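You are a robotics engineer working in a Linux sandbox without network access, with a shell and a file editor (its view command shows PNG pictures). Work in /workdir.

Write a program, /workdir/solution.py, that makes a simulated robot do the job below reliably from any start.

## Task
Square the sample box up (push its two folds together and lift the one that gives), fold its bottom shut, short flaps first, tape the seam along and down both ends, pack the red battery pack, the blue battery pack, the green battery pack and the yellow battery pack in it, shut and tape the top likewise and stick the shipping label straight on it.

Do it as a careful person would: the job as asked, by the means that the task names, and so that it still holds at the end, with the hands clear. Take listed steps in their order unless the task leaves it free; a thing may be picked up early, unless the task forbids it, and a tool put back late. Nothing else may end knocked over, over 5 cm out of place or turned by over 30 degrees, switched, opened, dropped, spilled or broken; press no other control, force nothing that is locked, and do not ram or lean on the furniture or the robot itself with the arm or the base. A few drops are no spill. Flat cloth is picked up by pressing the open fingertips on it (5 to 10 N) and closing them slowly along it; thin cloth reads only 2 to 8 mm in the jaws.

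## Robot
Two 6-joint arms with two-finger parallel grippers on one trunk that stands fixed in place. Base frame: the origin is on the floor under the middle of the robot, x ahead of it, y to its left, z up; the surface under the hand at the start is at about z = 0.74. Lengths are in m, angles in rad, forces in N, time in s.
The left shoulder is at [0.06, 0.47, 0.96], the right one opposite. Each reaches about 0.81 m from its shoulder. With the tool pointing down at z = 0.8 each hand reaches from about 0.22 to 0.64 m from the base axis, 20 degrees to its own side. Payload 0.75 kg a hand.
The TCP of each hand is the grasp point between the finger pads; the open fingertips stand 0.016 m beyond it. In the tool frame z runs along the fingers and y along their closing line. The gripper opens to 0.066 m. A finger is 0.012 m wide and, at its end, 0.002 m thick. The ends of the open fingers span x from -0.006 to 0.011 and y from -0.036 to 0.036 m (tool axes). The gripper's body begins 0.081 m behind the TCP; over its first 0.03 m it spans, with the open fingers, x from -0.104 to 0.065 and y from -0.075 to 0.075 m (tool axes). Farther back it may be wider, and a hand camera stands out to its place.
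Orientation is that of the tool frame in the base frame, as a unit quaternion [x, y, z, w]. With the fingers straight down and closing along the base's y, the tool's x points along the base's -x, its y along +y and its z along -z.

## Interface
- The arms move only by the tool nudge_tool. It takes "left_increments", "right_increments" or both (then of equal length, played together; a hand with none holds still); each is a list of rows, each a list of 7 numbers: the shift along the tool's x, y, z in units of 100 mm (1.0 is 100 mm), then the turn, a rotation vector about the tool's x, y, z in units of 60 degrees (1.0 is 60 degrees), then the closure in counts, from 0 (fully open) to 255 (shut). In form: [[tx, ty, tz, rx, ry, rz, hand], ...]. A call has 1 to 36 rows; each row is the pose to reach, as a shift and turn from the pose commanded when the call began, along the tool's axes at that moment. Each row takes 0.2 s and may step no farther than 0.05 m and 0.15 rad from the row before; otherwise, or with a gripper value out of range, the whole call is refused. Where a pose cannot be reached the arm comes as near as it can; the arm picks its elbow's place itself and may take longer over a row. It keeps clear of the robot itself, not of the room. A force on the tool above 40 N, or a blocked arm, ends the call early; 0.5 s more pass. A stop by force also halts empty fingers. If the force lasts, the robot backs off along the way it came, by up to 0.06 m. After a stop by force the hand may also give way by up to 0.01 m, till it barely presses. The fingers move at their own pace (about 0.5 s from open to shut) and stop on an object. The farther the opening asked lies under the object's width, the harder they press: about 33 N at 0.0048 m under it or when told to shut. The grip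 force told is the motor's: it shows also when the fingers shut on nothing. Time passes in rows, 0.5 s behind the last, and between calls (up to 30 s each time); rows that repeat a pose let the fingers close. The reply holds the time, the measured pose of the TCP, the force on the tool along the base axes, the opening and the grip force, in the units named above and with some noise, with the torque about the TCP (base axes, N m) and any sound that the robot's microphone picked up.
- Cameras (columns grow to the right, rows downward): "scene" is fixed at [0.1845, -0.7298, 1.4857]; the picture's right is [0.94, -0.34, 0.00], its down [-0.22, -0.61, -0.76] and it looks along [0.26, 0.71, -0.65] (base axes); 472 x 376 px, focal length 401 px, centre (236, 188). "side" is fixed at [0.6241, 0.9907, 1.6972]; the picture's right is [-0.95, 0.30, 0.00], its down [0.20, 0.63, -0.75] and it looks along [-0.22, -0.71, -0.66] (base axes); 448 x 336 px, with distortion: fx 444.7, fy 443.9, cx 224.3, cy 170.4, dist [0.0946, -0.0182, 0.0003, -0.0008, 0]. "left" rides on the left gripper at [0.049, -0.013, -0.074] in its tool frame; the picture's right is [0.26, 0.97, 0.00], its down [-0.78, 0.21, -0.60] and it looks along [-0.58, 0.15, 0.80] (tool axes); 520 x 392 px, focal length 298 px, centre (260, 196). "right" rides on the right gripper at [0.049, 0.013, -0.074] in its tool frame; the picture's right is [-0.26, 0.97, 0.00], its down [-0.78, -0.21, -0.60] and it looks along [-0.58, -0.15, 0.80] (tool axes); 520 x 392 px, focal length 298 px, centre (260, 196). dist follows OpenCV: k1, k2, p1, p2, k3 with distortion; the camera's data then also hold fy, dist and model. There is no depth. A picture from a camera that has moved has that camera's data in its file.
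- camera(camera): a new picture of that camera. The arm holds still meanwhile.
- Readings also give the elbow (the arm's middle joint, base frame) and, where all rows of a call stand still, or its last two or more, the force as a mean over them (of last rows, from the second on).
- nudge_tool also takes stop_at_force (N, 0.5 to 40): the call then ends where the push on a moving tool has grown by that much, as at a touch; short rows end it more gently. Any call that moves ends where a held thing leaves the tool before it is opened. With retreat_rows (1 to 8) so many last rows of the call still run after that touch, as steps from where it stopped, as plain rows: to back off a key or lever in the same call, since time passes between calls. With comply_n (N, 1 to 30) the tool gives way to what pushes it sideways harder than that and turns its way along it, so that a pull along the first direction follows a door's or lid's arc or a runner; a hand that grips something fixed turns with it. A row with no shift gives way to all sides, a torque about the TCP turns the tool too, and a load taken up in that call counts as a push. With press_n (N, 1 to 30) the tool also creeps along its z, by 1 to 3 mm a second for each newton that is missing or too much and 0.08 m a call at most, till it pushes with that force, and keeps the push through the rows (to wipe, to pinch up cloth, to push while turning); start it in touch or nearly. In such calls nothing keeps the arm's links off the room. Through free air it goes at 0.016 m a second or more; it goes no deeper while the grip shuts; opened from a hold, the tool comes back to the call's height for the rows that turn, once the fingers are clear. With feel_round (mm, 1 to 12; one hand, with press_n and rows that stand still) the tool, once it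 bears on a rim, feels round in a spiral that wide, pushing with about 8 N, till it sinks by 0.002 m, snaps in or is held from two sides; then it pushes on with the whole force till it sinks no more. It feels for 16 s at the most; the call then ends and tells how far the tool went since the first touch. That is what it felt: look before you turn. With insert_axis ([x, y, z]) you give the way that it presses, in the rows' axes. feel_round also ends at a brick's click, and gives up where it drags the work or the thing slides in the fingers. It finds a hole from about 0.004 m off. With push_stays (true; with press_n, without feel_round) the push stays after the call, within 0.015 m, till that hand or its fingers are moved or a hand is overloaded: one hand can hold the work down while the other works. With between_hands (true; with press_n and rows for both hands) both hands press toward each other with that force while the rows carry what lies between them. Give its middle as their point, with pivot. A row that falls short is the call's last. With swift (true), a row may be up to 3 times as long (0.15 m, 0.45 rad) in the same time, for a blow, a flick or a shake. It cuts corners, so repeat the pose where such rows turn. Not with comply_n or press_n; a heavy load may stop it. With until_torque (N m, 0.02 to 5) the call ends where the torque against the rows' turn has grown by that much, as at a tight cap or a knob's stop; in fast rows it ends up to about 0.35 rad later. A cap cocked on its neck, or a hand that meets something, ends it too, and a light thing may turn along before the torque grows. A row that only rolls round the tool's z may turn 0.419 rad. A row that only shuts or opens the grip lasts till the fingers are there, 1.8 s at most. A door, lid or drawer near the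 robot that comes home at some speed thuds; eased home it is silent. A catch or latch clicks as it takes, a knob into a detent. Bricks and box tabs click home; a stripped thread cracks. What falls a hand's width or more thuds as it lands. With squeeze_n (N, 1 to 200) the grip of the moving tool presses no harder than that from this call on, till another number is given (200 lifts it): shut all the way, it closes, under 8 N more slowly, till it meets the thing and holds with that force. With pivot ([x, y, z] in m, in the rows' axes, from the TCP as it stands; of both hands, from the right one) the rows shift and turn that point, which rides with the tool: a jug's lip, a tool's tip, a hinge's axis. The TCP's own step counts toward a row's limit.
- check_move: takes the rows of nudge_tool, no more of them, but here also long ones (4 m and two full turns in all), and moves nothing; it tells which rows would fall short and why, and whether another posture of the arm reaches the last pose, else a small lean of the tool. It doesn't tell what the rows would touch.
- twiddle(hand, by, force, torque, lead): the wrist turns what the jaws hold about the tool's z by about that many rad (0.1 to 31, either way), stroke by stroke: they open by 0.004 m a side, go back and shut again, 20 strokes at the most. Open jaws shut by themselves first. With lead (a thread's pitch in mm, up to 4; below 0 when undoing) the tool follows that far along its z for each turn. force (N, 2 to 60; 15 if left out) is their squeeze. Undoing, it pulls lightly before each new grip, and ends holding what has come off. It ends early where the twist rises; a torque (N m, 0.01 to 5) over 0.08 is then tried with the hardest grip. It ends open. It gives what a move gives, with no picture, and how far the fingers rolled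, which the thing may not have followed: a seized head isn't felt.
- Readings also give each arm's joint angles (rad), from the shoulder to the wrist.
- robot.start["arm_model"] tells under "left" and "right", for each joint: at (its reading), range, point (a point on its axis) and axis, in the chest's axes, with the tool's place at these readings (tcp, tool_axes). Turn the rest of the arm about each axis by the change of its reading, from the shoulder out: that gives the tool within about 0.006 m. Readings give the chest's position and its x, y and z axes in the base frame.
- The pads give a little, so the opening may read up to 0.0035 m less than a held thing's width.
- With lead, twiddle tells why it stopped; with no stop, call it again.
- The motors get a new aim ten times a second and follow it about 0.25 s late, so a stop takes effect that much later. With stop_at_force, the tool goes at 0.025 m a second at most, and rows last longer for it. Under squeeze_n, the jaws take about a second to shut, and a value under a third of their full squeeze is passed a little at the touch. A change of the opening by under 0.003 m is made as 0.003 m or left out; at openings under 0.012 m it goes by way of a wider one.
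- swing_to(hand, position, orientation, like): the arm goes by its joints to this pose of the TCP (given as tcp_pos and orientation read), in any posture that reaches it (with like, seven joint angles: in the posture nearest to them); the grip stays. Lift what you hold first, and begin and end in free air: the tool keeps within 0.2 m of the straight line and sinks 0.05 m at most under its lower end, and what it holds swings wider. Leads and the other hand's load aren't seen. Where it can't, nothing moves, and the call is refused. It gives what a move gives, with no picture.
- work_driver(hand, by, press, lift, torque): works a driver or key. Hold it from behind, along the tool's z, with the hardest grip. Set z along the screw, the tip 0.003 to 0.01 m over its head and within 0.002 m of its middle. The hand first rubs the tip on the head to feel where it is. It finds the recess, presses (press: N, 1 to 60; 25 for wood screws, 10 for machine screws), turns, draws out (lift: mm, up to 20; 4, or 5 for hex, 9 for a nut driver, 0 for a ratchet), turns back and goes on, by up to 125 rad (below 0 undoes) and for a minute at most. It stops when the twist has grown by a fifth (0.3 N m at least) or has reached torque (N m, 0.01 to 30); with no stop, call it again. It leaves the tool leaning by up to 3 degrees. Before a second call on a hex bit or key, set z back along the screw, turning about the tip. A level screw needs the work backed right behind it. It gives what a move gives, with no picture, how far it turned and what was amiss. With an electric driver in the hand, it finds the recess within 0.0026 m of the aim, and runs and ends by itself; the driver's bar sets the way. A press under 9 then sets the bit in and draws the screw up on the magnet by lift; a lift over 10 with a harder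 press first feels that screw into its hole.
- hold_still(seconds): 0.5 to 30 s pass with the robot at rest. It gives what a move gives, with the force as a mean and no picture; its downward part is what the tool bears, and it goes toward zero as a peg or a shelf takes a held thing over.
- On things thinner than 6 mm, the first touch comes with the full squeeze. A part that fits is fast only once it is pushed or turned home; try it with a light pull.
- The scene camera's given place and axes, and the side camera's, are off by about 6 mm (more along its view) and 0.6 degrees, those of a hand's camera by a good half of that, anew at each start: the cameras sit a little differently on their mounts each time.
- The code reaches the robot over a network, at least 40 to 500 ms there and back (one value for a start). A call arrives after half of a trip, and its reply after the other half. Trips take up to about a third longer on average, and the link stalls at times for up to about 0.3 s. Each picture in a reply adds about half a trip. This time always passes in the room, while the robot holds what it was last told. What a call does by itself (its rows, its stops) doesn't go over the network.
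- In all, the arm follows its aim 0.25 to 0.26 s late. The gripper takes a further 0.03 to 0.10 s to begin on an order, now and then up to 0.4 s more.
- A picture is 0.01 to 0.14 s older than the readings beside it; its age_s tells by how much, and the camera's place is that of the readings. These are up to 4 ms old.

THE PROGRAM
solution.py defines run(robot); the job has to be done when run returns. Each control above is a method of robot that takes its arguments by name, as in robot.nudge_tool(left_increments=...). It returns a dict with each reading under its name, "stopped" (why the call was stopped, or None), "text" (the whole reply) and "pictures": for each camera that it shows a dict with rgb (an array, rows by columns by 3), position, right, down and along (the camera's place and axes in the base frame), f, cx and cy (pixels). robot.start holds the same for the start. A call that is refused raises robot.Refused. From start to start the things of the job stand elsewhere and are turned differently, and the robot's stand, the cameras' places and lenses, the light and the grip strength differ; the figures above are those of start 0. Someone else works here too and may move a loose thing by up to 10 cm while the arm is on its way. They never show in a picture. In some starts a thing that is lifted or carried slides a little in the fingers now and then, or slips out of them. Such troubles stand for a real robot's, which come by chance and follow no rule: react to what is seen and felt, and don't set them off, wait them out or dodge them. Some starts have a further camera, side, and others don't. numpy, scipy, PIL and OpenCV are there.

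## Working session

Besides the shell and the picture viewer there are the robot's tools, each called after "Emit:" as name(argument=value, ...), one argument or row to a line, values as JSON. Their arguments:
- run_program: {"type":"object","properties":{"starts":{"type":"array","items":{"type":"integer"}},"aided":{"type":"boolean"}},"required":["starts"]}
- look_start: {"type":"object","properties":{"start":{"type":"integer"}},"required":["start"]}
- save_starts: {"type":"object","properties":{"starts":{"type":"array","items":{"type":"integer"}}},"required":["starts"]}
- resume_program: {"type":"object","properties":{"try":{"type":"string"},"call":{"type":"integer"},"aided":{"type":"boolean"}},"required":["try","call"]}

Start 0 reads:
time: 0.0
left_tcp_pos: [0.3536, 0.223, 1.0435]
left_orientation: [0.001, 1.0, 0.006, -0.008]
left_wrist_force: [0.3, -0.9, -0.6]
left_wrist_torque: [0.01, 0.0, 0.01]
left_width: 0.066
left_grasp_force: 0.1
left_joint angles: [0.698, 0.096, 0.0, 1.508, 0.002, 1.559, 0.696]
left_elbow: [0.127, 0.4129, 1.2531]
right_tcp_pos: [0.2782, -0.0768, 1.0567]
right_orientation: [-0.003, 1.0, -0.01, -0.006]
right_wrist_force: [-0.1, 0.2, 0.4]
right_wrist_torque: [0.03, 0.01, -0.01]
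right_width: 0.066
right_grasp_force: 0.2
right_joint angles: [1.063, 0.34, 0.0, 1.119, 0.0, 1.707, 1.058]
right_elbow: [0.1359, -0.333, 1.2231]
chest position: [0.0, 0.0001, 0.9599]
chest axes: [[1.0, 0.0, 0.0], [0.0, 1.0, 0.0], [0.0, 0.0, 1.0]]
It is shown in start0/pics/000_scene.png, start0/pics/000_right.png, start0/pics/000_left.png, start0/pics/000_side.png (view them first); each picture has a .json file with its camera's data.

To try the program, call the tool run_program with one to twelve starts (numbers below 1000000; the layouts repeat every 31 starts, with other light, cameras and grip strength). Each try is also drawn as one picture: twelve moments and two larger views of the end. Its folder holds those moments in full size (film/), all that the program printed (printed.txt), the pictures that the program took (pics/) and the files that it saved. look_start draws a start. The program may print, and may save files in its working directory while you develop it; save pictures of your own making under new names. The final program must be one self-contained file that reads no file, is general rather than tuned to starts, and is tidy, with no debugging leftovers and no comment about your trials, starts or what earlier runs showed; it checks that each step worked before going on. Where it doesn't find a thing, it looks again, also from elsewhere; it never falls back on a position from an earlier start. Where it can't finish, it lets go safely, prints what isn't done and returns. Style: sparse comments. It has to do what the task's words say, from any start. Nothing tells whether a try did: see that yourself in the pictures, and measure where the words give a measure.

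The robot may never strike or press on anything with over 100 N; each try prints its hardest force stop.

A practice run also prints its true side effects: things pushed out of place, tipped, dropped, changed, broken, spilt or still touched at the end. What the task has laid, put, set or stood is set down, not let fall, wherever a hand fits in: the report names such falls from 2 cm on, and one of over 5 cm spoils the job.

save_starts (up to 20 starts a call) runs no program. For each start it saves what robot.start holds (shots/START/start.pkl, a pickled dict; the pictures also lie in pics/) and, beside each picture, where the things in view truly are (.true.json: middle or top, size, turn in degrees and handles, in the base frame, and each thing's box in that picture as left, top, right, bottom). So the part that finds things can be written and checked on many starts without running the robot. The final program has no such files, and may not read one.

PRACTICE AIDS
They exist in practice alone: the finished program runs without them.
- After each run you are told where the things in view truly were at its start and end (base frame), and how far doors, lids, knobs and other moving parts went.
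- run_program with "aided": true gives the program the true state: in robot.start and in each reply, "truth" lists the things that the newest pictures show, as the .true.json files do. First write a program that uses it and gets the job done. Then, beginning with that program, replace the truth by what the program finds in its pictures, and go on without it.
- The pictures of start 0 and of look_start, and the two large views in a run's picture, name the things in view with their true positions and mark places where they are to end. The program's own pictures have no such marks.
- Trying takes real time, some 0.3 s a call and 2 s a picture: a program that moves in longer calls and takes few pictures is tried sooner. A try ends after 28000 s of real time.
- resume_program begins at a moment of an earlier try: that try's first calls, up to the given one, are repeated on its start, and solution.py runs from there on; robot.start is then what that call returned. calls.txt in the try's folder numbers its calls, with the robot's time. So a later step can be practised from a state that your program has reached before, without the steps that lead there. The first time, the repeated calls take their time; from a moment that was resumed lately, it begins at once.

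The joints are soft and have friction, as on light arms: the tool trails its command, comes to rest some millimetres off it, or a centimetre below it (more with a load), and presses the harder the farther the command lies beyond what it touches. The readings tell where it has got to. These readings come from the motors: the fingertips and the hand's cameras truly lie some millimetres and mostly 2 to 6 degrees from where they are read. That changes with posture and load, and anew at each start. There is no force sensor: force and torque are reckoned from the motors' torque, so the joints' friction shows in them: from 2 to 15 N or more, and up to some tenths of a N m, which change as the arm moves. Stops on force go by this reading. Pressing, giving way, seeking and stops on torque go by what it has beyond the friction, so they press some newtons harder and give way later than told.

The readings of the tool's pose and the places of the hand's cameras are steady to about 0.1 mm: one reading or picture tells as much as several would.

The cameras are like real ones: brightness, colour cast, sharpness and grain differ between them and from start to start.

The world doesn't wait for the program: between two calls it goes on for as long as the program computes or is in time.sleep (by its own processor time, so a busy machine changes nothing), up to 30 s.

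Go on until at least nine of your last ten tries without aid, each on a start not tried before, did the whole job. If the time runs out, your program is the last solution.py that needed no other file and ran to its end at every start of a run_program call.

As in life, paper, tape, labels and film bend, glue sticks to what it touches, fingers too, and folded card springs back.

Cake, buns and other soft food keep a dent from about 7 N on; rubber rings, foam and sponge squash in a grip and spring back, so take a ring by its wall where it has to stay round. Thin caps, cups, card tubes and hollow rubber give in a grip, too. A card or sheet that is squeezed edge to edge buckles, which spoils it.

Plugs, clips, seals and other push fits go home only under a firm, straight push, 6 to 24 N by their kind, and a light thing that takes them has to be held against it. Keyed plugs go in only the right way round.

```bash
cd /workdir && ls -laR . | head -50 && cat start0/pics/*.json && nproc && free -g && python3 -V
```

```text
.:
total 16
drwxr-xr-x  4 agent agent 4096 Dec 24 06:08 .
drwxr-xr-x 22 root  root  4096 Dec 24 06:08 ..
drwxr-xr-x  2 agent agent 4096 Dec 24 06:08 pics
drwxr-xr-x  3 agent agent 4096 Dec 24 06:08 start0

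./pics:
total 8
drwxr-xr-x 2 agent agent 4096 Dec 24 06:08 .
drwxr-xr-x 4 agent agent 4096 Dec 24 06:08 ..

./start0:
total 12
drwxr-xr-x 3 agent agent 4096 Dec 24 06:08 .
drwxr-xr-x 4 agent agent 4096 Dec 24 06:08 ..
drwxr-xr-x 2 agent agent 4096 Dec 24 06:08 pics

./start0/pics:
total 1092
drwxr-xr-x 2 agent agent   4096 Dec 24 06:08 .
drwxr-xr-x 3 agent agent   4096 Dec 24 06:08 ..
-rw-r--r-- 1 agent agent    195 Jan  1  1970 000_left.json
-rw-r--r-- 1 agent agent 266471 Jan  1  1970 000_left.png
-rw-r--r-- 1 agent agent    200 Jan  1  1970 000_right.json
-rw-r--r-- 1 agent agent 245009 Jan  1  1970 000_right.png
-rw-r--r-- 1 agent agent    198 Jan  1  1970 000_scene.json
-rw-r--r-- 1 agent agent 303937 Jan  1  1970 000_scene.png
-rw-r--r-- 1 agent agent    277 Jan  1  1970 000_side.json
-rw-r--r-- 1 agent agent 266706 Jan  1  1970 000_side.png
{"position": [0.3059, 0.2095, 1.118], "right": [-0.255, 0.9668, 0.0158], "down": [0.786, 0.1977, 0.5858], "along": [0.5632, 0.1618, -0.8104], "f": 297.5, "cx": 260.0, "cy": 196.0, "age_s": 0.124}{"position": [0.2306, -0.0628, 1.131], "right": [0.2495, 0.9681, -0.0235], "down": [0.7844, -0.1878, 0.5911], "along": [0.5679, -0.1659, -0.8062], "f": 297.5, "cx": 260.0, "cy": 196.0, "age_s": 0.122}{"position": [0.1845, -0.7298, 1.4857], "right": [0.939, -0.3439, 0.0], "down": [-0.2244, -0.6128, -0.7577], "along": [0.2606, 0.7115, -0.6526], "f": 400.6, "cx": 236.0, "cy": 188.0, "age_s": 0.117}{"position": [0.6241, 0.9907, 1.6972], "right": [-0.9542, 0.2992, 0.0], "down": [0.1984, 0.6328, -0.7485], "along": [-0.2239, -0.7142, -0.6632], "f": 444.7, "cx": 224.3, "cy": 170.4, "fy": 443.9, "dist": [0.0946, -0.0182, 0.0003, -0.0008, 0], "model": "radial", "age_s": 0.128}2
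               total        used        free      shared  buff/cache   available
Mem:               3           0           3           0           0           3
Swap:              0           0           0
Python 3.13.15
```

View /workdir/start0/pics/000_scene.png

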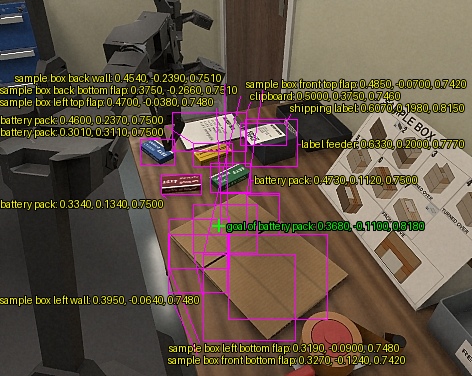

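View /workdir/start0/pics/000_side.png

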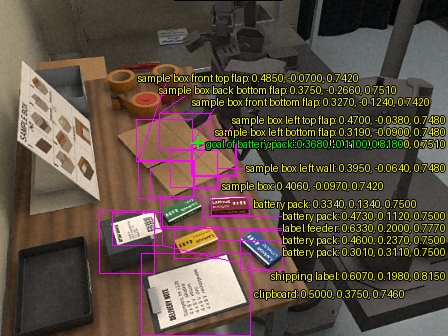

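View /workdir/start0/pics/000_left.png

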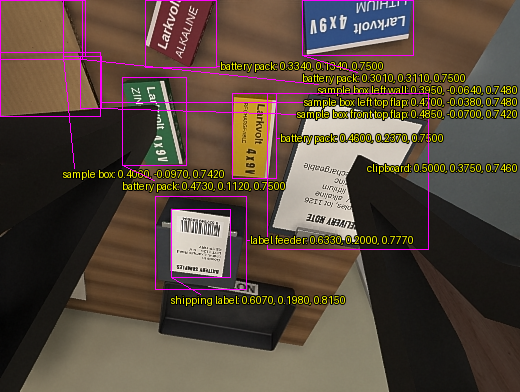

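View /workdir/start0/pics/000_right.png

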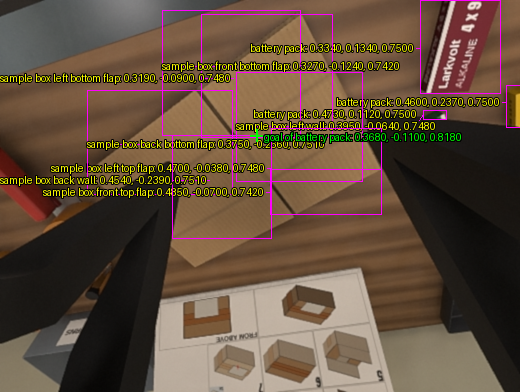

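Emit:
save_starts(
  starts=[0,1,2,3,4,5,6,7,8,9,10,11,12,13,14,15],
)

```text
shots/0: start.pkl, pics/000_scene.true.json, pics/000_right.true.json, pics/000_left.true.json, pics/000_side.true.json
shots/1: start.pkl, pics/000_scene.true.json, pics/000_right.true.json, pics/000_left.true.json, pics/000_side.true.json
shots/2: start.pkl, pics/000_scene.true.json, pics/000_right.true.json, pics/000_left.true.json, pics/000_side.true.json
shots/3: start.pkl, pics/000_scene.true.json, pics/000_right.true.json, pics/000_left.true.json, pics/000_side.true.json
shots/4: start.pkl, pics/000_scene.true.json, pics/000_right.true.json, pics/000_left.true.json, pics/000_side.true.json
shots/5: start.pkl, pics/000_scene.true.json, pics/000_right.true.json, pics/000_left.true.json, pics/000_side.true.json
shots/6: start.pkl, pics/000_scene.true.json, pics/000_right.true.json, pics/000_left.true.json, pics/000_side.true.json
shots/7: start.pkl, pics/000_scene.true.json, pics/000_right.true.json, pics/000_left.true.json, pics/000_side.true.json
shots/8: start.pkl, pics/000_scene.true.json, pics/000_right.true.json, pics/000_left.true.json, pics/000_side.true.json
shots/9: start.pkl, pics/000_scene.true.json, pics/000_right.true.json, pics/000_left.true.json, pics/000_side.true.json
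shots/10: start.pkl, pics/000_scene.true.json, pics/000_right.true.json, pics/000_left.true.json, pics/000_side.true.json
shots/11: start.pkl, pics/000_scene.true.json, pics/000_right.true.json, pics/000_left.true.json, pics/000_side.true.json
shots/12: start.pkl, pics/000_scene.true.json, pics/000_right.true.json, pics/000_left.true.json, pics/000_side.true.json
shots/13: start.pkl, pics/000_scene.true.json, pics/000_right.true.json, pics/000_left.true.json, pics/000_side.true.json
shots/14: start.pkl, pics/000_scene.true.json, pics/000_right.true.json, pics/000_left.true.json, pics/000_side.true.json
shots/15: start.pkl, pics/000_scene.true.json, pics/000_right.true.json, pics/000_left.true.json, pics/000_side.true.json
```

```bash
cd /workdir && ls shots/0 shots/0/pics && for c in scene side left right; do echo == $c; python3 -c "
import json
d=json.load(open('shots/0/pics/000_$c.true.json'))
for t in (d if isinstance(d,list) else d.get('things',d)): print(t)
"; done; python3 -c "
import pickle
s=pickle.load(open('shots/0/start.pkl','rb'))
for k,v in s.items():
    if k!='pictures': print(k,':',v)
print({k:{a:(b if a!='rgb' else b.shape) for a,b in v.items()} for k,v in s['pictures'].items()})
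"
```

```text
shots/0:
pics
start.pkl

shots/0/pics:
000_left.json
000_left.png
000_left.true.json
000_right.json
000_right.png
000_right.true.json
000_scene.json
000_scene.png
000_scene.true.json
000_side.json
000_side.png
000_side.true.json
== scene
{'name': 'sample box', 'centre': [0.406, -0.097, 0.742], 'size': [0.22, 0.091, 0.004], 'yaw': -71.0, 'tilt': 0, 'foot_top_z': [0.74, 0.743]}
{'name': 'battery pack', 'centre': [0.334, 0.134, 0.75], 'size': [0.108, 0.051, 0.02], 'yaw': 167.0, 'tilt': 0, 'foot_top_z': [0.74, 0.76], 'box': [161, 174, 201, 194]}
{'name': 'sample box inside', 'top': [0.368, -0.11, 0.818], 'size': [0.208, 0.138], 'yaw': -71.0}
{'name': 'battery pack', 'centre': [0.301, 0.311, 0.75], 'size': [0.108, 0.051, 0.02], 'yaw': -67.0, 'tilt': 0, 'foot_top_z': [0.74, 0.76], 'box': [140, 139, 174, 165]}
{'name': 'battery pack', 'centre': [0.473, 0.112, 0.75], 'size': [0.108, 0.051, 0.02], 'yaw': 18.0, 'tilt': 0, 'foot_top_z': [0.74, 0.76], 'box': [210, 163, 250, 192]}
{'name': 'battery pack', 'centre': [0.46, 0.237, 0.75], 'size': [0.108, 0.051, 0.02], 'yaw': 10.0, 'tilt': 0, 'foot_top_z': [0.74, 0.76], 'box': [193, 143, 232, 166]}
{'name': 'shipping label', 'centre': [0.607, 0.198, 0.815], 'size': [0.076, 0.114, 0.0], 'yaw': -85.0, 'tilt': 0, 'foot_top_z': [0.814, 0.816], 'box': [240, 123, 286, 145]}
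{'name': 'sample box left bottom flap', 'centre': [0.319, -0.09, 0.748], 'handles': [[0.299, -0.122, 0.749]], 'moves': 'turns', 'axis': [0.32, -0.95, 0.03], 'pivot': [0.355, -0.078, 0.748], 'now': 0.0, 'shut_open': [90.0, 0.0], 'box': [169, 219, 229, 268]}
{'name': 'sample box front bottom flap', 'centre': [0.327, -0.124, 0.742], 'handles': [[0.287, -0.1, 0.742]], 'moves': 'turns', 'axis': [-0.32, 0.95, 0.0], 'pivot': [0.363, -0.112, 0.742], 'now': 0.0, 'shut_open': [90.0, 0.0], 'box': [168, 234, 227, 292]}
{'name': 'sample box left wall', 'centre': [0.395, -0.064, 0.748], 'moves': 'turns', 'axis': [-0.95, -0.32, 0.0], 'pivot': [0.419, -0.135, 0.749], 'now': 2.0, 'shut_open': [90.0, 0.0], 'box': [193, 204, 257, 252]}
{'name': 'sample box left top flap', 'centre': [0.47, -0.038, 0.748], 'handles': [[0.498, -0.029, 0.748]], 'moves': 'turns', 'axis': [-0.32, 0.95, -0.03], 'pivot': [0.434, -0.051, 0.748], 'now': 0.0, 'shut_open': [90.0, 0.0], 'box': [220, 193, 279, 234]}
{'name': 'clipboard', 'centre': [0.5, 0.375, 0.746], 'size': [0.16, 0.23, 0.013], 'yaw': -88.0, 'tilt': 0, 'foot_top_z': [0.74, 0.753], 'box': [172, 112, 246, 151]}
{'name': 'sample box back bottom flap', 'centre': [0.375, -0.266, 0.751], 'handles': [[0.359, -0.31, 0.751]], 'moves': 'turns', 'axis': [0.32, -0.95, 0.0], 'pivot': [0.411, -0.254, 0.751], 'now': 0.0, 'shut_open': [90.0, 0.0], 'box': [203, 254, 295, 340]}
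{'name': 'sample box front top flap', 'centre': [0.485, -0.07, 0.742], 'handles': [[0.513, -0.06, 0.742]], 'moves': 'turns', 'axis': [0.32, -0.95, 0.0], 'pivot': [0.449, -0.082, 0.742], 'now': 0.0, 'shut_open': [90.0, 0.0], 'box': [246, 195, 279, 234]}
{'name': 'sample box back wall', 'centre': [0.454, -0.239, 0.751], 'moves': 'turns', 'axis': [-0.95, -0.32, 0.0], 'pivot': [0.49, -0.343, 0.749], 'now': 178.0, 'shut_open': [90.0, 0.0], 'box': [228, 234, 327, 319]}
{'name': 'label feeder', 'centre': [0.633, 0.2, 0.777], 'size': [0.12, 0.118, 0.075], 'yaw': -85.0, 'tilt': 0, 'foot_top_z': [0.74, 0.815], 'box': [245, 119, 297, 166]}
== side
{'name': 'sample box', 'centre': [0.406, -0.097, 0.742], 'size': [0.22, 0.091, 0.004], 'yaw': -71.0, 'tilt': 0, 'foot_top_z': [0.74, 0.743], 'box': [193, 176, 218, 188]}
{'name': 'battery pack', 'centre': [0.334, 0.134, 0.75], 'size': [0.108, 0.051, 0.02], 'yaw': 167.0, 'tilt': 0, 'foot_top_z': [0.74, 0.76], 'box': [211, 196, 249, 215]}
{'name': 'sample box inside', 'top': [0.368, -0.11, 0.818], 'size': [0.208, 0.138], 'yaw': -71.0}
{'name': 'battery pack', 'centre': [0.301, 0.311, 0.75], 'size': [0.108, 0.051, 0.02], 'yaw': -67.0, 'tilt': 0, 'foot_top_z': [0.74, 0.76], 'box': [240, 230, 282, 270]}
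{'name': 'battery pack', 'centre': [0.473, 0.112, 0.75], 'size': [0.108, 0.051, 0.02], 'yaw': 18.0, 'tilt': 0, 'foot_top_z': [0.74, 0.76], 'box': [160, 196, 202, 226]}
{'name': 'battery pack', 'centre': [0.46, 0.237, 0.75], 'size': [0.108, 0.051, 0.02], 'yaw': 10.0, 'tilt': 0, 'foot_top_z': [0.74, 0.76], 'box': [174, 226, 218, 258]}
{'name': 'shipping label', 'centre': [0.607, 0.198, 0.815], 'size': [0.076, 0.114, 0.0], 'yaw': -85.0, 'tilt': 0, 'foot_top_z': [0.814, 0.816], 'box': [112, 212, 162, 245]}
{'name': 'sample box left bottom flap', 'centre': [0.319, -0.09, 0.748], 'handles': [[0.299, -0.122, 0.749]], 'moves': 'turns', 'axis': [0.32, -0.95, 0.03], 'pivot': [0.355, -0.078, 0.748], 'now': 0.0, 'shut_open': [90.0, 0.0], 'box': [191, 143, 235, 175]}
{'name': 'sample box front bottom flap', 'centre': [0.327, -0.124, 0.742], 'handles': [[0.287, -0.1, 0.742]], 'moves': 'turns', 'axis': [-0.32, 0.95, 0.0], 'pivot': [0.363, -0.112, 0.742], 'now': 0.0, 'shut_open': [90.0, 0.0], 'box': [192, 142, 236, 176]}
{'name': 'sample box left wall', 'centre': [0.395, -0.064, 0.748], 'moves': 'turns', 'axis': [-0.95, -0.32, 0.0], 'pivot': [0.419, -0.135, 0.749], 'now': 2.0, 'shut_open': [90.0, 0.0], 'box': [170, 150, 217, 187]}
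{'name': 'sample box left top flap', 'centre': [0.47, -0.038, 0.748], 'handles': [[0.498, -0.029, 0.748]], 'moves': 'turns', 'axis': [-0.32, 0.95, -0.03], 'pivot': [0.434, -0.051, 0.748], 'now': 0.0, 'shut_open': [90.0, 0.0], 'box': [150, 160, 194, 196]}
{'name': 'clipboard', 'centre': [0.5, 0.375, 0.746], 'size': [0.16, 0.23, 0.013], 'yaw': -88.0, 'tilt': 0, 'foot_top_z': [0.74, 0.753], 'box': [141, 253, 250, 335]}
{'name': 'sample box back bottom flap', 'centre': [0.375, -0.266, 0.751], 'handles': [[0.359, -0.31, 0.751]], 'moves': 'turns', 'axis': [0.32, -0.95, 0.0], 'pivot': [0.411, -0.254, 0.751], 'now': 0.0, 'shut_open': [90.0, 0.0], 'box': [159, 113, 210, 149]}
{'name': 'sample box front top flap', 'centre': [0.485, -0.07, 0.742], 'handles': [[0.513, -0.06, 0.742]], 'moves': 'turns', 'axis': [0.32, -0.95, 0.0], 'pivot': [0.449, -0.082, 0.742], 'now': 0.0, 'shut_open': [90.0, 0.0], 'box': [138, 160, 193, 198]}
{'name': 'sample box back wall', 'centre': [0.454, -0.239, 0.751], 'moves': 'turns', 'axis': [-0.95, -0.32, 0.0], 'pivot': [0.49, -0.343, 0.749], 'now': 178.0, 'shut_open': [90.0, 0.0], 'box': [136, 119, 192, 161]}
{'name': 'label feeder', 'centre': [0.633, 0.2, 0.777], 'size': [0.12, 0.118, 0.075], 'yaw': -85.0, 'tilt': 0, 'foot_top_z': [0.74, 0.815], 'box': [99, 210, 154, 273]}
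== left
{'name': 'sample box', 'centre': [0.406, -0.097, 0.742], 'size': [0.22, 0.091, 0.004], 'yaw': -71.0, 'tilt': 0, 'foot_top_z': [0.74, 0.743], 'box': [63, 0, 85, 56]}
{'name': 'battery pack', 'centre': [0.334, 0.134, 0.75], 'size': [0.108, 0.051, 0.02], 'yaw': 167.0, 'tilt': 0, 'foot_top_z': [0.74, 0.76], 'box': [145, 0, 216, 67]}
{'name': 'sample box inside', 'top': [0.368, -0.11, 0.818], 'size': [0.208, 0.138], 'yaw': -71.0}
{'name': 'battery pack', 'centre': [0.301, 0.311, 0.75], 'size': [0.108, 0.051, 0.02], 'yaw': -67.0, 'tilt': 0, 'foot_top_z': [0.74, 0.76], 'box': [302, 0, 413, 55]}
{'name': 'battery pack', 'centre': [0.473, 0.112, 0.75], 'size': [0.108, 0.051, 0.02], 'yaw': 18.0, 'tilt': 0, 'foot_top_z': [0.74, 0.76], 'box': [122, 77, 186, 165]}
{'name': 'battery pack', 'centre': [0.46, 0.237, 0.75], 'size': [0.108, 0.051, 0.02], 'yaw': 10.0, 'tilt': 0, 'foot_top_z': [0.74, 0.76], 'box': [232, 93, 276, 178]}
{'name': 'shipping label', 'centre': [0.607, 0.198, 0.815], 'size': [0.076, 0.114, 0.0], 'yaw': -85.0, 'tilt': 0, 'foot_top_z': [0.814, 0.816], 'box': [171, 209, 230, 277]}
{'name': 'sample box left bottom flap', 'centre': [0.319, -0.09, 0.748], 'handles': [[0.299, -0.122, 0.749]], 'moves': 'turns', 'axis': [0.32, -0.95, 0.03], 'pivot': [0.355, -0.078, 0.748], 'now': 0.0, 'shut_open': [90.0, 0.0]}
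{'name': 'sample box front bottom flap', 'centre': [0.327, -0.124, 0.742], 'handles': [[0.287, -0.1, 0.742]], 'moves': 'turns', 'axis': [-0.32, 0.95, 0.0], 'pivot': [0.363, -0.112, 0.742], 'now': 0.0, 'shut_open': [90.0, 0.0]}
{'name': 'sample box left wall', 'centre': [0.395, -0.064, 0.748], 'moves': 'turns', 'axis': [-0.95, -0.32, 0.0], 'pivot': [0.419, -0.135, 0.749], 'now': 2.0, 'shut_open': [90.0, 0.0], 'box': [0, 0, 82, 59]}
{'name': 'sample box left top flap', 'centre': [0.47, -0.038, 0.748], 'handles': [[0.498, -0.029, 0.748]], 'moves': 'turns', 'axis': [-0.32, 0.95, -0.03], 'pivot': [0.434, -0.051, 0.748], 'now': 0.0, 'shut_open': [90.0, 0.0], 'box': [0, 52, 100, 116]}
{'name': 'clipboard', 'centre': [0.5, 0.375, 0.746], 'size': [0.16, 0.23, 0.013], 'yaw': -88.0, 'tilt': 0, 'foot_top_z': [0.74, 0.753], 'box': [267, 93, 428, 249]}
{'name': 'sample box back bottom flap', 'centre': [0.375, -0.266, 0.751], 'handles': [[0.359, -0.31, 0.751]], 'moves': 'turns', 'axis': [0.32, -0.95, 0.0], 'pivot': [0.411, -0.254, 0.751], 'now': 0.0, 'shut_open': [90.0, 0.0]}
{'name': 'sample box front top flap', 'centre': [0.485, -0.07, 0.742], 'handles': [[0.513, -0.06, 0.742]], 'moves': 'turns', 'axis': [0.32, -0.95, 0.0], 'pivot': [0.449, -0.082, 0.742], 'now': 0.0, 'shut_open': [90.0, 0.0], 'box': [80, 56, 101, 108]}
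{'name': 'sample box back wall', 'centre': [0.454, -0.239, 0.751], 'moves': 'turns', 'axis': [-0.95, -0.32, 0.0], 'pivot': [0.49, -0.343, 0.749], 'now': 178.0, 'shut_open': [90.0, 0.0]}
{'name': 'label feeder', 'centre': [0.633, 0.2, 0.777], 'size': [0.12, 0.118, 0.075], 'yaw': -85.0, 'tilt': 0, 'foot_top_z': [0.74, 0.815], 'box': [155, 196, 246, 289]}
== right
{'name': 'sample box', 'centre': [0.406, -0.097, 0.742], 'size': [0.22, 0.091, 0.004], 'yaw': -71.0, 'tilt': 0, 'foot_top_z': [0.74, 0.743]}
{'name': 'battery pack', 'centre': [0.334, 0.134, 0.75], 'size': [0.108, 0.051, 0.02], 'yaw': 167.0, 'tilt': 0, 'foot_top_z': [0.74, 0.76], 'box': [420, 0, 500, 93]}
{'name': 'sample box inside', 'top': [0.368, -0.11, 0.818], 'size': [0.208, 0.138], 'yaw': -71.0}
{'name': 'battery pack', 'centre': [0.301, 0.311, 0.75], 'size': [0.108, 0.051, 0.02], 'yaw': -67.0, 'tilt': 0, 'foot_top_z': [0.74, 0.76]}
{'name': 'battery pack', 'centre': [0.473, 0.112, 0.75], 'size': [0.108, 0.051, 0.02], 'yaw': 18.0, 'tilt': 0, 'foot_top_z': [0.74, 0.76], 'box': [423, 110, 446, 119]}
{'name': 'battery pack', 'centre': [0.46, 0.237, 0.75], 'size': [0.108, 0.051, 0.02], 'yaw': 10.0, 'tilt': 0, 'foot_top_z': [0.74, 0.76], 'box': [506, 85, 520, 127]}
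{'name': 'shipping label', 'centre': [0.607, 0.198, 0.815], 'size': [0.076, 0.114, 0.0], 'yaw': -85.0, 'tilt': 0, 'foot_top_z': [0.814, 0.816]}
{'name': 'sample box left bottom flap', 'centre': [0.319, -0.09, 0.748], 'handles': [[0.299, -0.122, 0.749]], 'moves': 'turns', 'axis': [0.32, -0.95, 0.03], 'pivot': [0.355, -0.078, 0.748], 'now': 0.0, 'shut_open': [90.0, 0.0], 'box': [201, 14, 332, 137]}
{'name': 'sample box front bottom flap', 'centre': [0.327, -0.124, 0.742], 'handles': [[0.287, -0.1, 0.742]], 'moves': 'turns', 'axis': [-0.32, 0.95, 0.0], 'pivot': [0.363, -0.112, 0.742], 'now': 0.0, 'shut_open': [90.0, 0.0], 'box': [162, 10, 300, 135]}
{'name': 'sample box left wall', 'centre': [0.395, -0.064, 0.748], 'moves': 'turns', 'axis': [-0.95, -0.32, 0.0], 'pivot': [0.419, -0.135, 0.749], 'now': 2.0, 'shut_open': [90.0, 0.0], 'box': [236, 72, 362, 181]}
{'name': 'sample box left top flap', 'centre': [0.47, -0.038, 0.748], 'handles': [[0.498, -0.029, 0.748]], 'moves': 'turns', 'axis': [-0.32, 0.95, -0.03], 'pivot': [0.434, -0.051, 0.748], 'now': 0.0, 'shut_open': [90.0, 0.0], 'box': [271, 128, 381, 214]}
{'name': 'clipboard', 'centre': [0.5, 0.375, 0.746], 'size': [0.16, 0.23, 0.013], 'yaw': -88.0, 'tilt': 0, 'foot_top_z': [0.74, 0.753]}
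{'name': 'sample box back bottom flap', 'centre': [0.375, -0.266, 0.751], 'handles': [[0.359, -0.31, 0.751]], 'moves': 'turns', 'axis': [0.32, -0.95, 0.0], 'pivot': [0.411, -0.254, 0.751], 'now': 0.0, 'shut_open': [90.0, 0.0], 'box': [87, 90, 232, 194]}
{'name': 'sample box front top flap', 'centre': [0.485, -0.07, 0.742], 'handles': [[0.513, -0.06, 0.742]], 'moves': 'turns', 'axis': [0.32, -0.95, 0.0], 'pivot': [0.449, -0.082, 0.742], 'now': 0.0, 'shut_open': [90.0, 0.0], 'box': [270, 169, 381, 214]}
{'name': 'sample box back wall', 'centre': [0.454, -0.239, 0.751], 'moves': 'turns', 'axis': [-0.95, -0.32, 0.0], 'pivot': [0.49, -0.343, 0.749], 'now': 178.0, 'shut_open': [90.0, 0.0], 'box': [172, 135, 271, 238]}
{'name': 'label feeder', 'centre': [0.633, 0.2, 0.777], 'size': [0.12, 0.118, 0.075], 'yaw': -85.0, 'tilt': 0, 'foot_top_z': [0.74, 0.815]}
stopped : None
text : time: 0.0
left_tcp_pos: [0.3536, 0.223, 1.0435]
left_orientation: [0.001, 1.0, 0.006, -0.008]
left_wrist_force: [0.3, -0.9, -0.6]
left_wrist_torque: [0.01, 0.0, 0.01]
left_width: 0.066
left_grasp_force: 0.1
left_joint angles: [0.698, 0.096, 0.0, 1.508, 0.002, 1.559, 0.696]
left_elbow: [0.127, 0.4129, 1.2531]
right_tcp_pos: [0.2782, -0.0768, 1.0567]
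right_orientation: [-0.003, 1.0, -0.01, -0.006]
right_wrist_force: [-0.1, 0.2, 0.4]
right_wrist_torque: [0.03, 0.01, -0.01]
right_width: 0.066
right_grasp_force: 0.2
right_joint angles: [1.063, 0.34, 0.0, 1.119, 0.0, 1.707, 1.058]
right_elbow: [0.1359, -0.333, 1.2231]
chest position: [0.0, 0.0001, 0.9599]
chest axes: [[1.0, 0.0, 0.0], [0.0, 1.0, 0.0], [0.0, 0.0, 1.0]]
time : 0.0
left_tcp_pos : [0.3536, 0.223, 1.0435]
left_orientation : [0.001, 1.0, 0.006, -0.008]
left_wrist_force : [0.3, -0.9, -0.6]
left_wrist_torque : [0.01, 0.0, 0.01]
left_width : 0.066
left_grasp_force : 0.1
left_joint angles : [0.698, 0.096, 0.0, 1.508, 0.002, 1.559, 0.696]
left_elbow : [0.127, 0.4129, 1.2531]
right_tcp_pos : [0.2782, -0.0768, 1.0567]
right_orientation : [-0.003, 1.0, -0.01, -0.006]
right_wrist_force : [-0.1, 0.2, 0.4]
right_wrist_torque : [0.03, 0.01, -0.01]
right_width : 0.066
right_grasp_force : 0.2
right_joint angles : [1.063, 0.34, 0.0, 1.119, 0.0, 1.707, 1.058]
right_elbow : [0.1359, -0.333, 1.2231]
chest position : [0.0, 0.0001, 0.9599]
chest axes : [[1.0, 0.0, 0.0], [0.0, 1.0, 0.0], [0.0, 0.0, 1.0]]
arm_model : {'left': {'at': [0.69883, 0.09547, 0.0, 1.50814, 0.0014, 1.55858, 0.69708], 'range': [[-3.05433, 3.05433], [-1.81514, 1.22173], [0.0, 0.0], [0.03491, 3.10669], [-3.05433, 3.05433], [-1.8326, 2.19911], [-3.05433, 3.05433]], 'point': [[0.06, 0.47, -0.048], [0.06, 0.47, 0.0], [0.06, 0.47, 0.0], [0.1273, 0.4135, 0.293], [0.2803, 0.2849, 0.2864], [0.3568, 0.2206, 0.2831], [0.3551, 0.2218, 0.1783]], 'axis': [[0.0, 0.0, -1.0], [0.6433, 0.7656, 0.0], [0.0, 0.0, 0.0], [0.6433, 0.7656, 0.0], [-0.7652, 0.643, 0.033], [0.6433, 0.7656, -0.0014], [0.0168, -0.0123, 0.9998]], 'slides': [False, False, False, False, False, False, False], 'tcp': [0.3536, 0.223, 0.0834], 'tool_axes': [[-0.9999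, 0.0009, 0.016], [0.0011, 0.9999, 0.0122], [-0.016, 0.0123, -0.9998]]}, 'right': {'at': [1.06378, 0.34069, 0.0, 1.11806, 0.00087, 1.70676, 1.05697], 'range': [[-3.05433, 3.05433], [-1.81514, 1.22173], [0.0, 0.0], [0.03491, 3.10669], [-3.05433, 3.05433], [-1.8326, 2.19911], [-3.05433, 3.05433]], 'point': [[0.06, -0.47, -0.0481], [0.06, -0.47, 0.0], [0.06, -0.47, 0.0], [0.1359, -0.3333, 0.2629], [0.2325, -0.1596, 0.2852], [0.2807, -0.0727, 0.2964], [0.2794, -0.0748, 0.1917]], 'axis': [[0.0, 0.0, 1.0], [-0.8742, 0.4856, 0.0], [0.0, 0.0, 0.0], [-0.8742, 0.4856, 0.0], [0.4826, 0.8687, 0.1118], [-0.8742, 0.4856, 0.0008], [-0.0123, -0.0204, -0.9997]], 'slides': [False, False, False, False, False, False, False], 'tcp': [0.2783, -0.0768, 0.0967], 'tool_axes': [[-0.9999, -0.006, 0.0116], [-0.0062, 0.9998, -0.0203], [-0.0115, -0.0204, -0.9997]]}}
{'scene': {'position': array([ 0.1845, -0.7298,  1.4857]), 'right': array([ 0.939 , -0.3439,  0.    ]), 'down': array([-0.2244, -0.6128, -0.7577]), 'along': array([ 0.2606,  0.7115, -0.6526]), 'f': 400.6, 'cx': 236.0, 'cy': 188.0, 'age_s': 0.117, 'rgb': (376, 472, 3)}, 'right': {'position': array([ 0.2306, -0.0628,  1.131 ]), 'right': array([ 0.2495,  0.9681, -0.0235]), 'down': array([ 0.7844, -0.1878,  0.5911]), 'along': array([ 0.5679, -0.1659, -0.8062]), 'f': 297.5, 'cx': 260.0, 'cy': 196.0, 'age_s': 0.122, 'rgb': (392, 520, 3)}, 'left': {'position': array([0.3059, 0.2095, 1.118 ]), 'right': array([-0.255 ,  0.9668,  0.0158]), 'down': array([0.786 , 0.1977, 0.5858]), 'along': array([ 0.5632,  0.1618, -0.8104]), 'f': 297.5, 'cx': 260.0, 'cy': 196.0, 'age_s': 0.124, 'rgb': (392, 520, 3)}, 'side': {'position': array([0.6241, 0.9907, 1.6972]), 'right': array([-0.9542,  0.2992,  0.    ]), 'down': array([ 0.1984,  0.6328, -0.7485]), 'along':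 array([-0.2239, -0.7142, -0.6632]), 'f': 444.7, 'cx': 224.3, 'cy': 170.4, 'fy': 443.9, 'dist': array([ 0.0946, -0.0182,  0.0003, -0.0008,  0.    ]), 'model': 'radial', 'age_s': 0.128, 'rgb': (336, 448, 3)}}
```

Emit:
save_starts(
  starts=[16,17,18,19,20,21,22,23,24,25,26,27,28,29,30],
)

```text
shots/16: start.pkl, pics/000_scene.true.json, pics/000_right.true.json, pics/000_left.true.json, pics/000_side.true.json
shots/17: start.pkl, pics/000_scene.true.json, pics/000_right.true.json, pics/000_left.true.json, pics/000_side.true.json
shots/18: start.pkl, pics/000_scene.true.json, pics/000_right.true.json, pics/000_left.true.json, pics/000_side.true.json
shots/19: start.pkl, pics/000_scene.true.json, pics/000_right.true.json, pics/000_left.true.json, pics/000_side.true.json
shots/20: start.pkl, pics/000_scene.true.json, pics/000_right.true.json, pics/000_left.true.json, pics/000_side.true.json
shots/21: start.pkl, pics/000_scene.true.json, pics/000_right.true.json, pics/000_left.true.json, pics/000_side.true.json
shots/22: start.pkl, pics/000_scene.true.json, pics/000_right.true.json, pics/000_left.true.json, pics/000_side.true.json
shots/23: start.pkl, pics/000_scene.true.json, pics/000_right.true.json, pics/000_left.true.json, pics/000_side.true.json
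shots/24: start.pkl, pics/000_scene.true.json, pics/000_right.true.json, pics/000_left.true.json, pics/000_side.true.json
shots/25: start.pkl, pics/000_scene.true.json, pics/000_right.true.json, pics/000_left.true.json, pics/000_side.true.json
shots/26: start.pkl, pics/000_scene.true.json, pics/000_right.true.json, pics/000_left.true.json, pics/000_side.true.json
shots/27: start.pkl, pics/000_scene.true.json, pics/000_right.true.json, pics/000_left.true.json, pics/000_side.true.json
shots/28: start.pkl, pics/000_scene.true.json, pics/000_right.true.json, pics/000_left.true.json, pics/000_side.true.json
shots/29: start.pkl, pics/000_scene.true.json, pics/000_right.true.json, pics/000_left.true.json, pics/000_side.true.json
shots/30: start.pkl, pics/000_scene.true.json, pics/000_right.true.json, pics/000_left.true.json, pics/000_side.true.json
```

```bash
cd /workdir && mkdir -p v && cat > tools.py <<'EOF'
import sys, cv2, numpy as np
def montage(paths, out, cols=3, scale=1.0, labels=None):
    ims=[cv2.imread(p) if isinstance(p,str) else p for p in paths]
    ims=[cv2.resize(i,None,fx=scale,fy=scale,interpolation=cv2.INTER_CUBIC if scale>1 else cv2.INTER_AREA) for i in ims]
    h=max(i.shape[0] for i in ims); w=max(i.shape[1] for i in ims)
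    rows=(len(ims)+cols-1)//cols
    M=np.zeros((rows*h,cols*w,3),np.uint8)
    for k,i in enumerate(ims):
        i=i.copy()
        l=labels[k] if labels else (paths[k].split('/')[-1] if isinstance(paths[k],str) else str(k))
        cv2.putText(i,l,(3,14),cv2.FONT_HERSHEY_SIMPLEX,0.45,(0,255,255),1)
        M[k//cols*h:k//cols*h+i.shape[0],k%cols*w:k%cols*w+i.shape[1]]=i
    cv2.imwrite(out,M)
if __name__=='__main__':
    montage(sys.argv[4:],sys.argv[1],int(sys.argv[2]),float(sys.argv[3]))
EOF
python3 tools.py v/a.png 2 2 shots/0/pics/000_{scene,side,left,right}.png
python3 -c "
from tools import *
montage([f'shots/{i}/pics/000_scene.png' for i in range(12)],'v/b.png',4,1,[str(i) for i in range(12)])"
```

```text
(no output)
```

View /workdir/v/a.png

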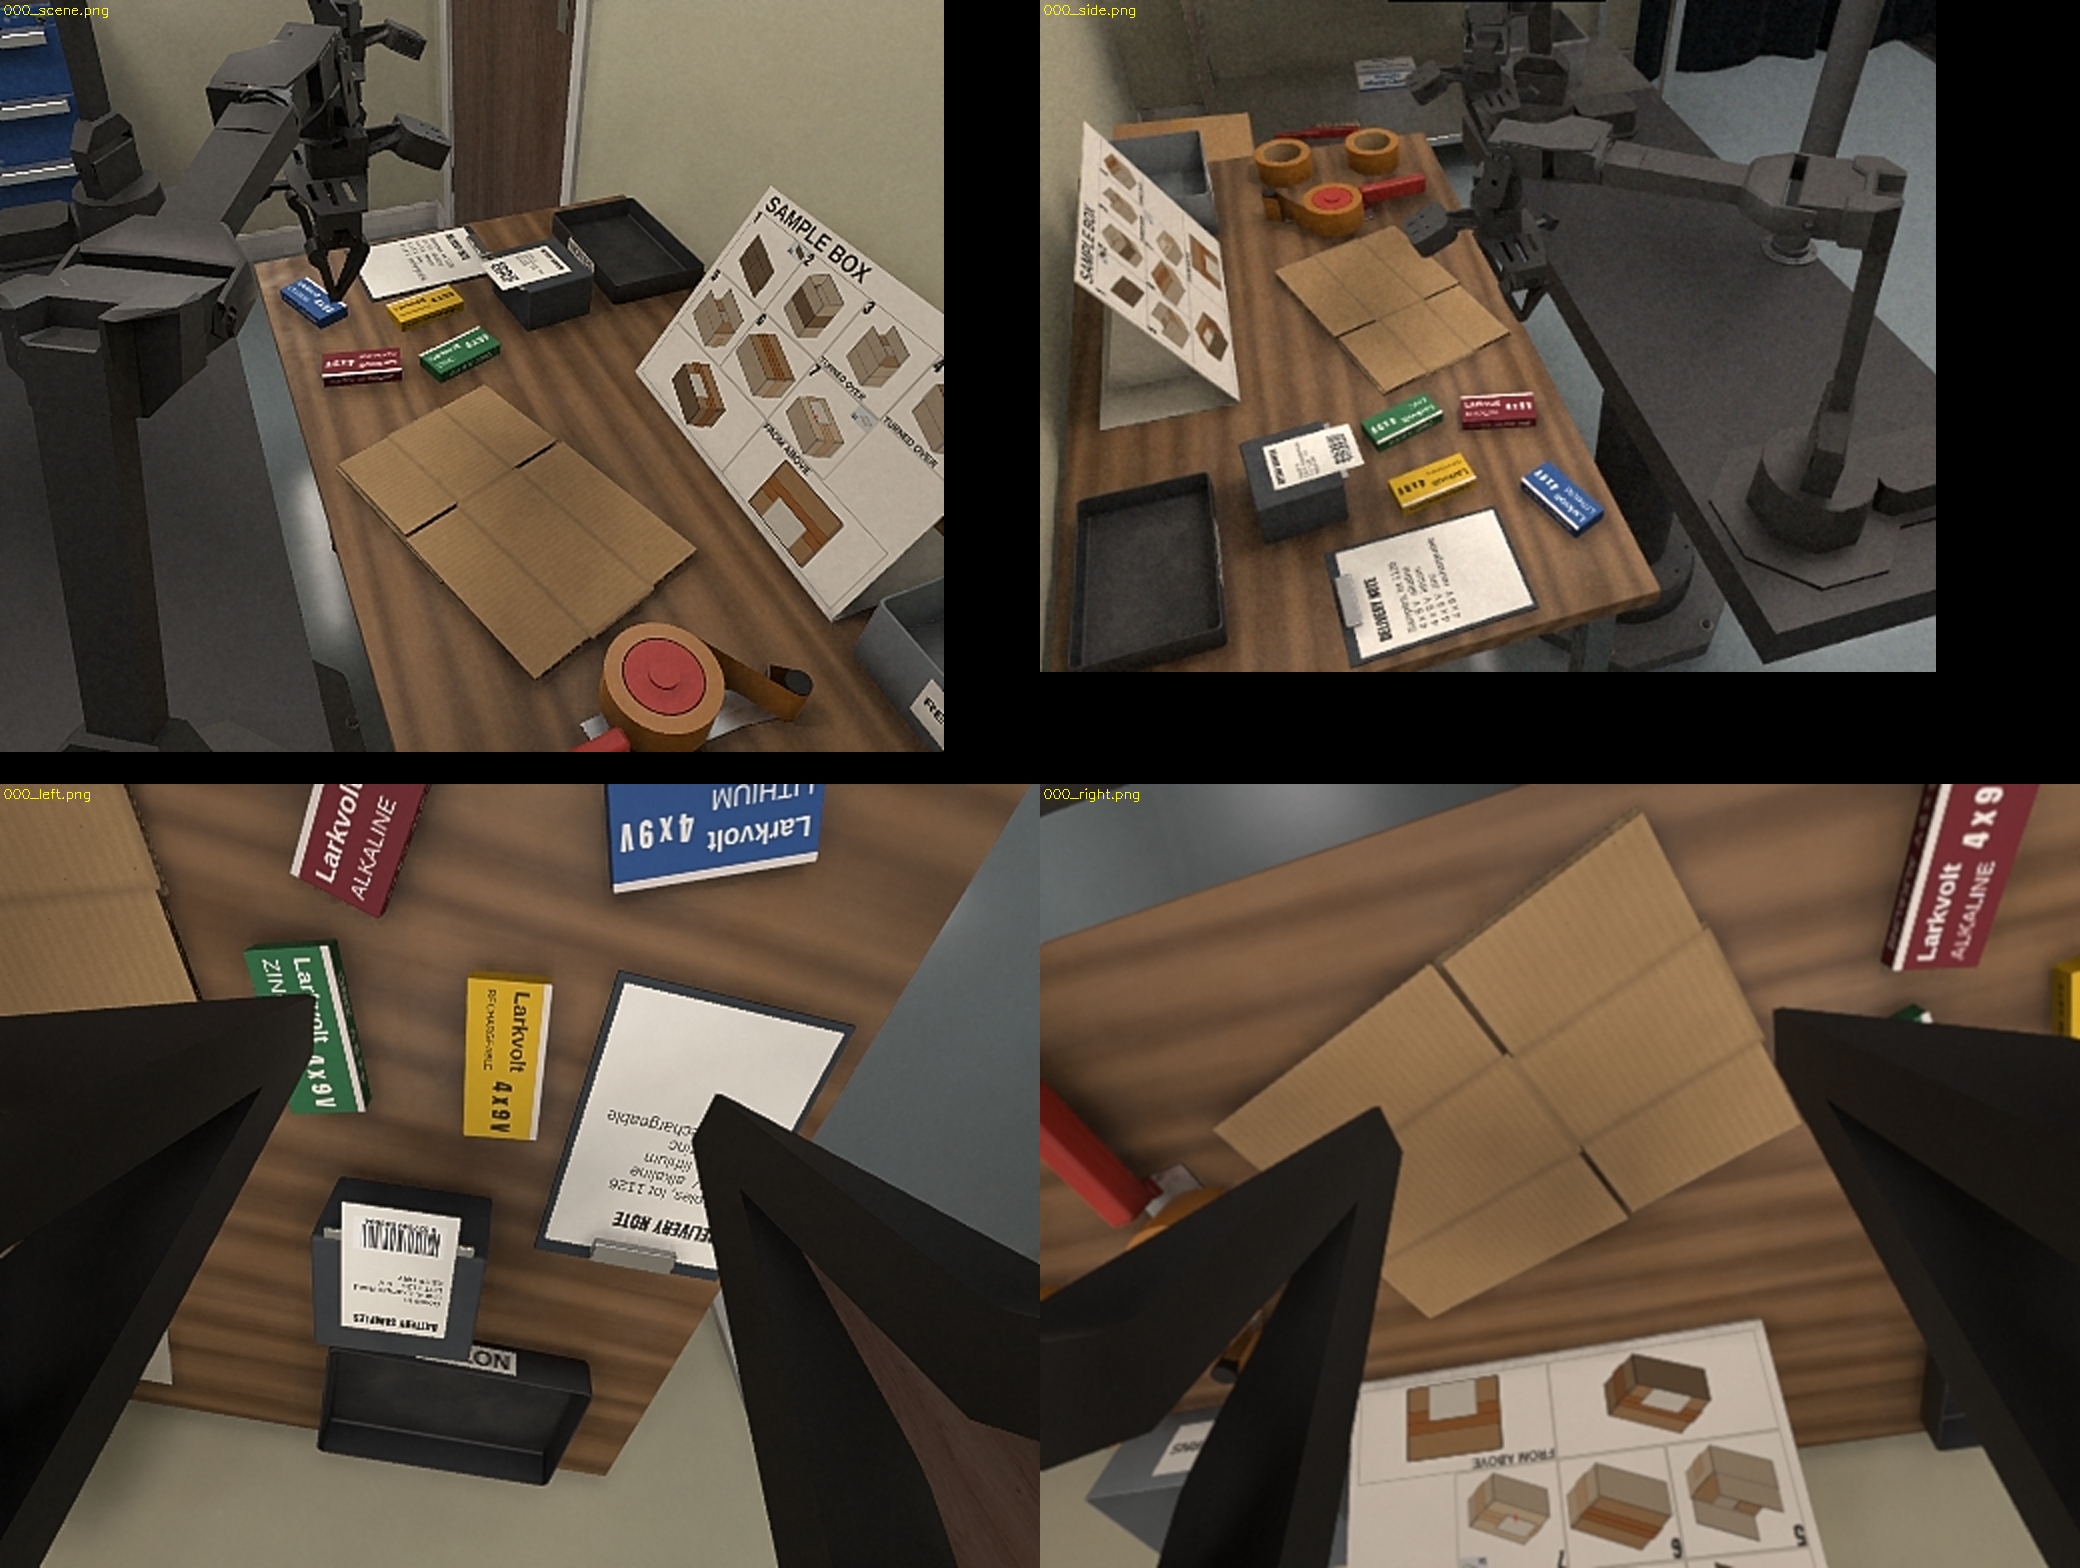

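View /workdir/v/b.png

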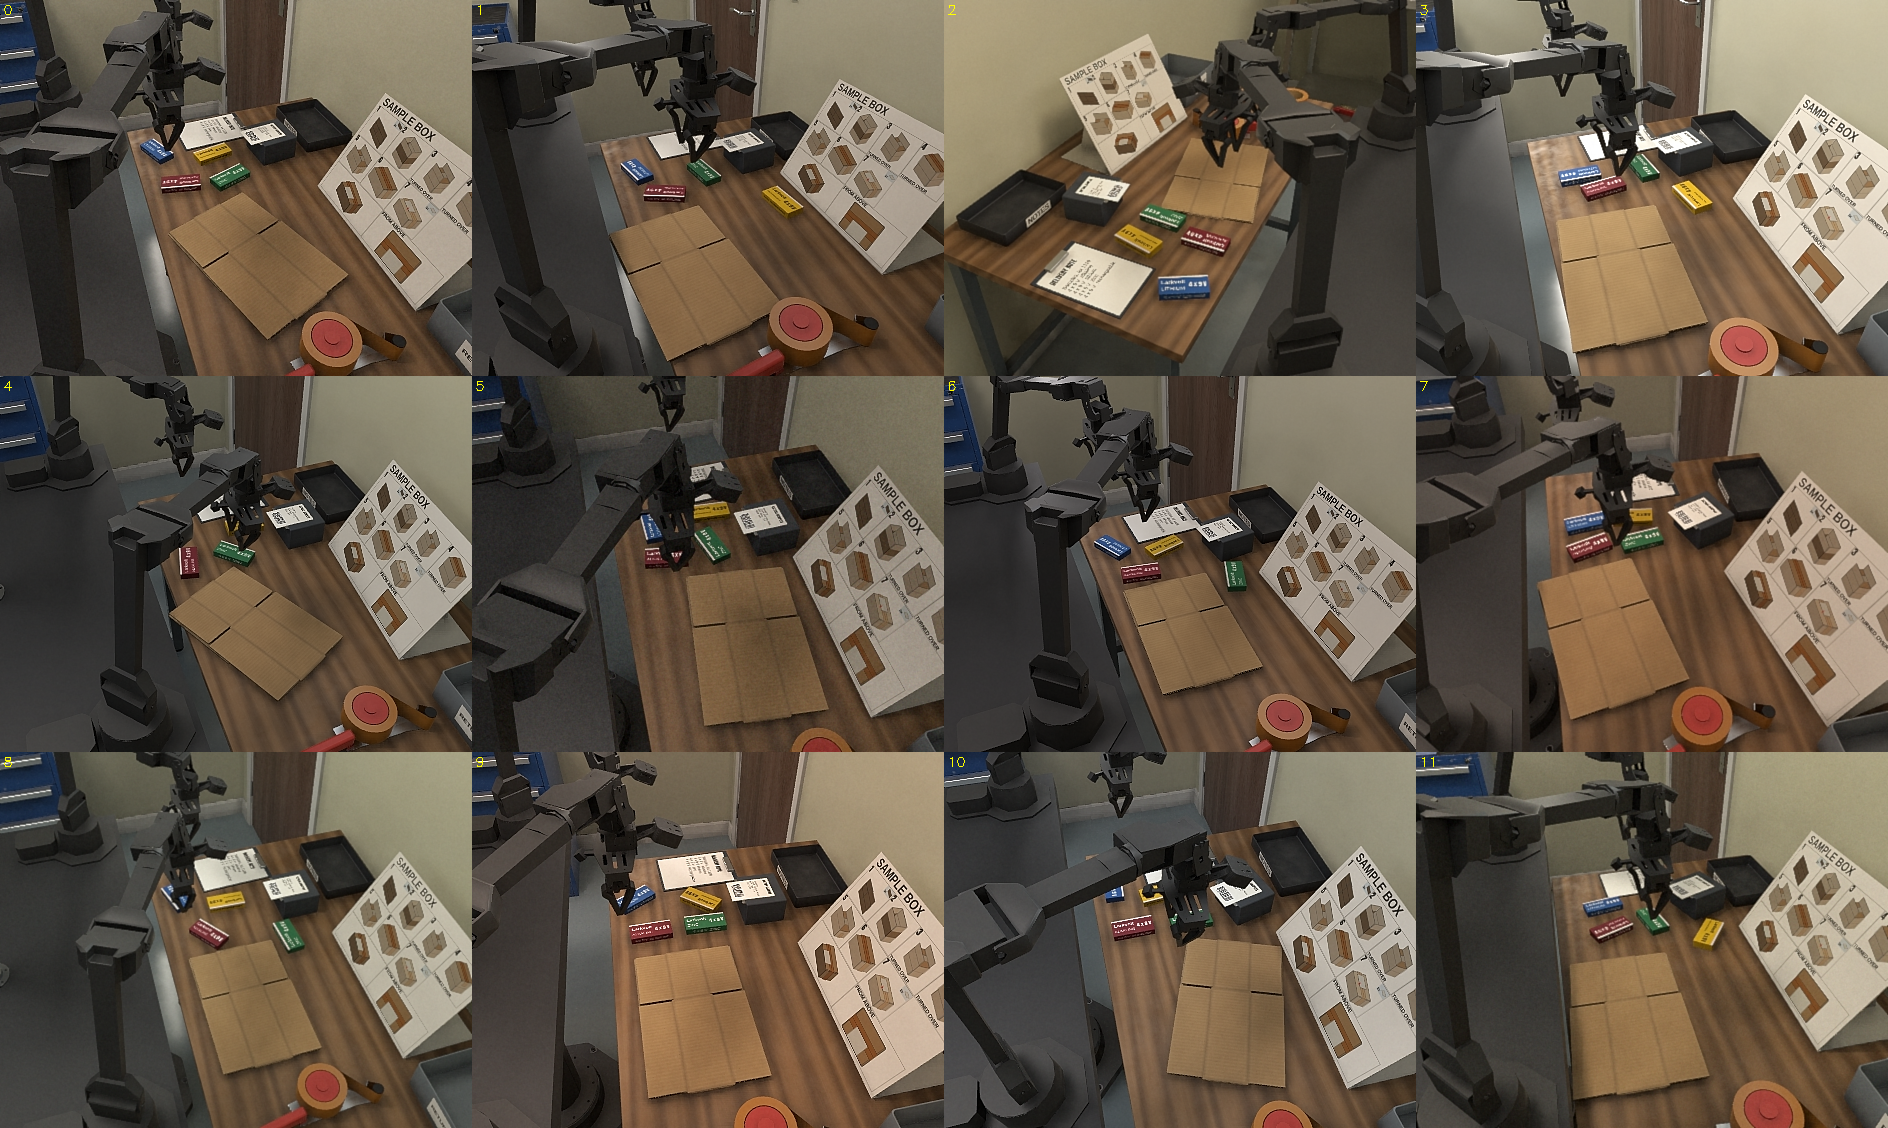

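```bash
cd /workdir && cat > tab.py <<'EOF'
import json,glob,pickle,numpy as np
names=set()
for i in range(31):
    T={}
    for f in glob.glob(f'shots/{i}/pics/*.true.json'):
        for t in json.load(open(f)):
            k=t['name']
            if k=='battery pack': k+=str(t['centre'])
            T[k]=t; names.add(t['name'])
    s=pickle.load(open(f'shots/{i}/start.pkl','rb'))
    def f(n): 
        t=T.get(n); 
        return (t['centre'][:2],t.get('yaw')) if t else None
    print(i,'side' in s['pictures'],'box',f('sample box'),T['sample box']['size'],'feeder',f('label feeder'),'lab',f('shipping label'),'clip',f('clipboard'), [ (n,t['centre'],t.get('yaw'),t.get('size')) for n,t in T.items() if 'tape' in n or 'gun' in n or 'disp' in n])
    print('     ',[(t['centre'][:2],t['yaw']) for n,t in T.items() if n.startswith('batt')], 'cam',s['pictures']['scene']['position'],s['pictures']['scene']['f'], 'L',s['left_tcp_pos'],'R',s['right_tcp_pos'], s['chest position'])
print(names)
EOF
python3 tab.py
```

```text
Traceback (most recent call last):
  File "/workdir/tab.py", line 7, in <module>
    k=t['name']
      ~^^^^^^^^
TypeError: string indices must be integers, not 'str'
```

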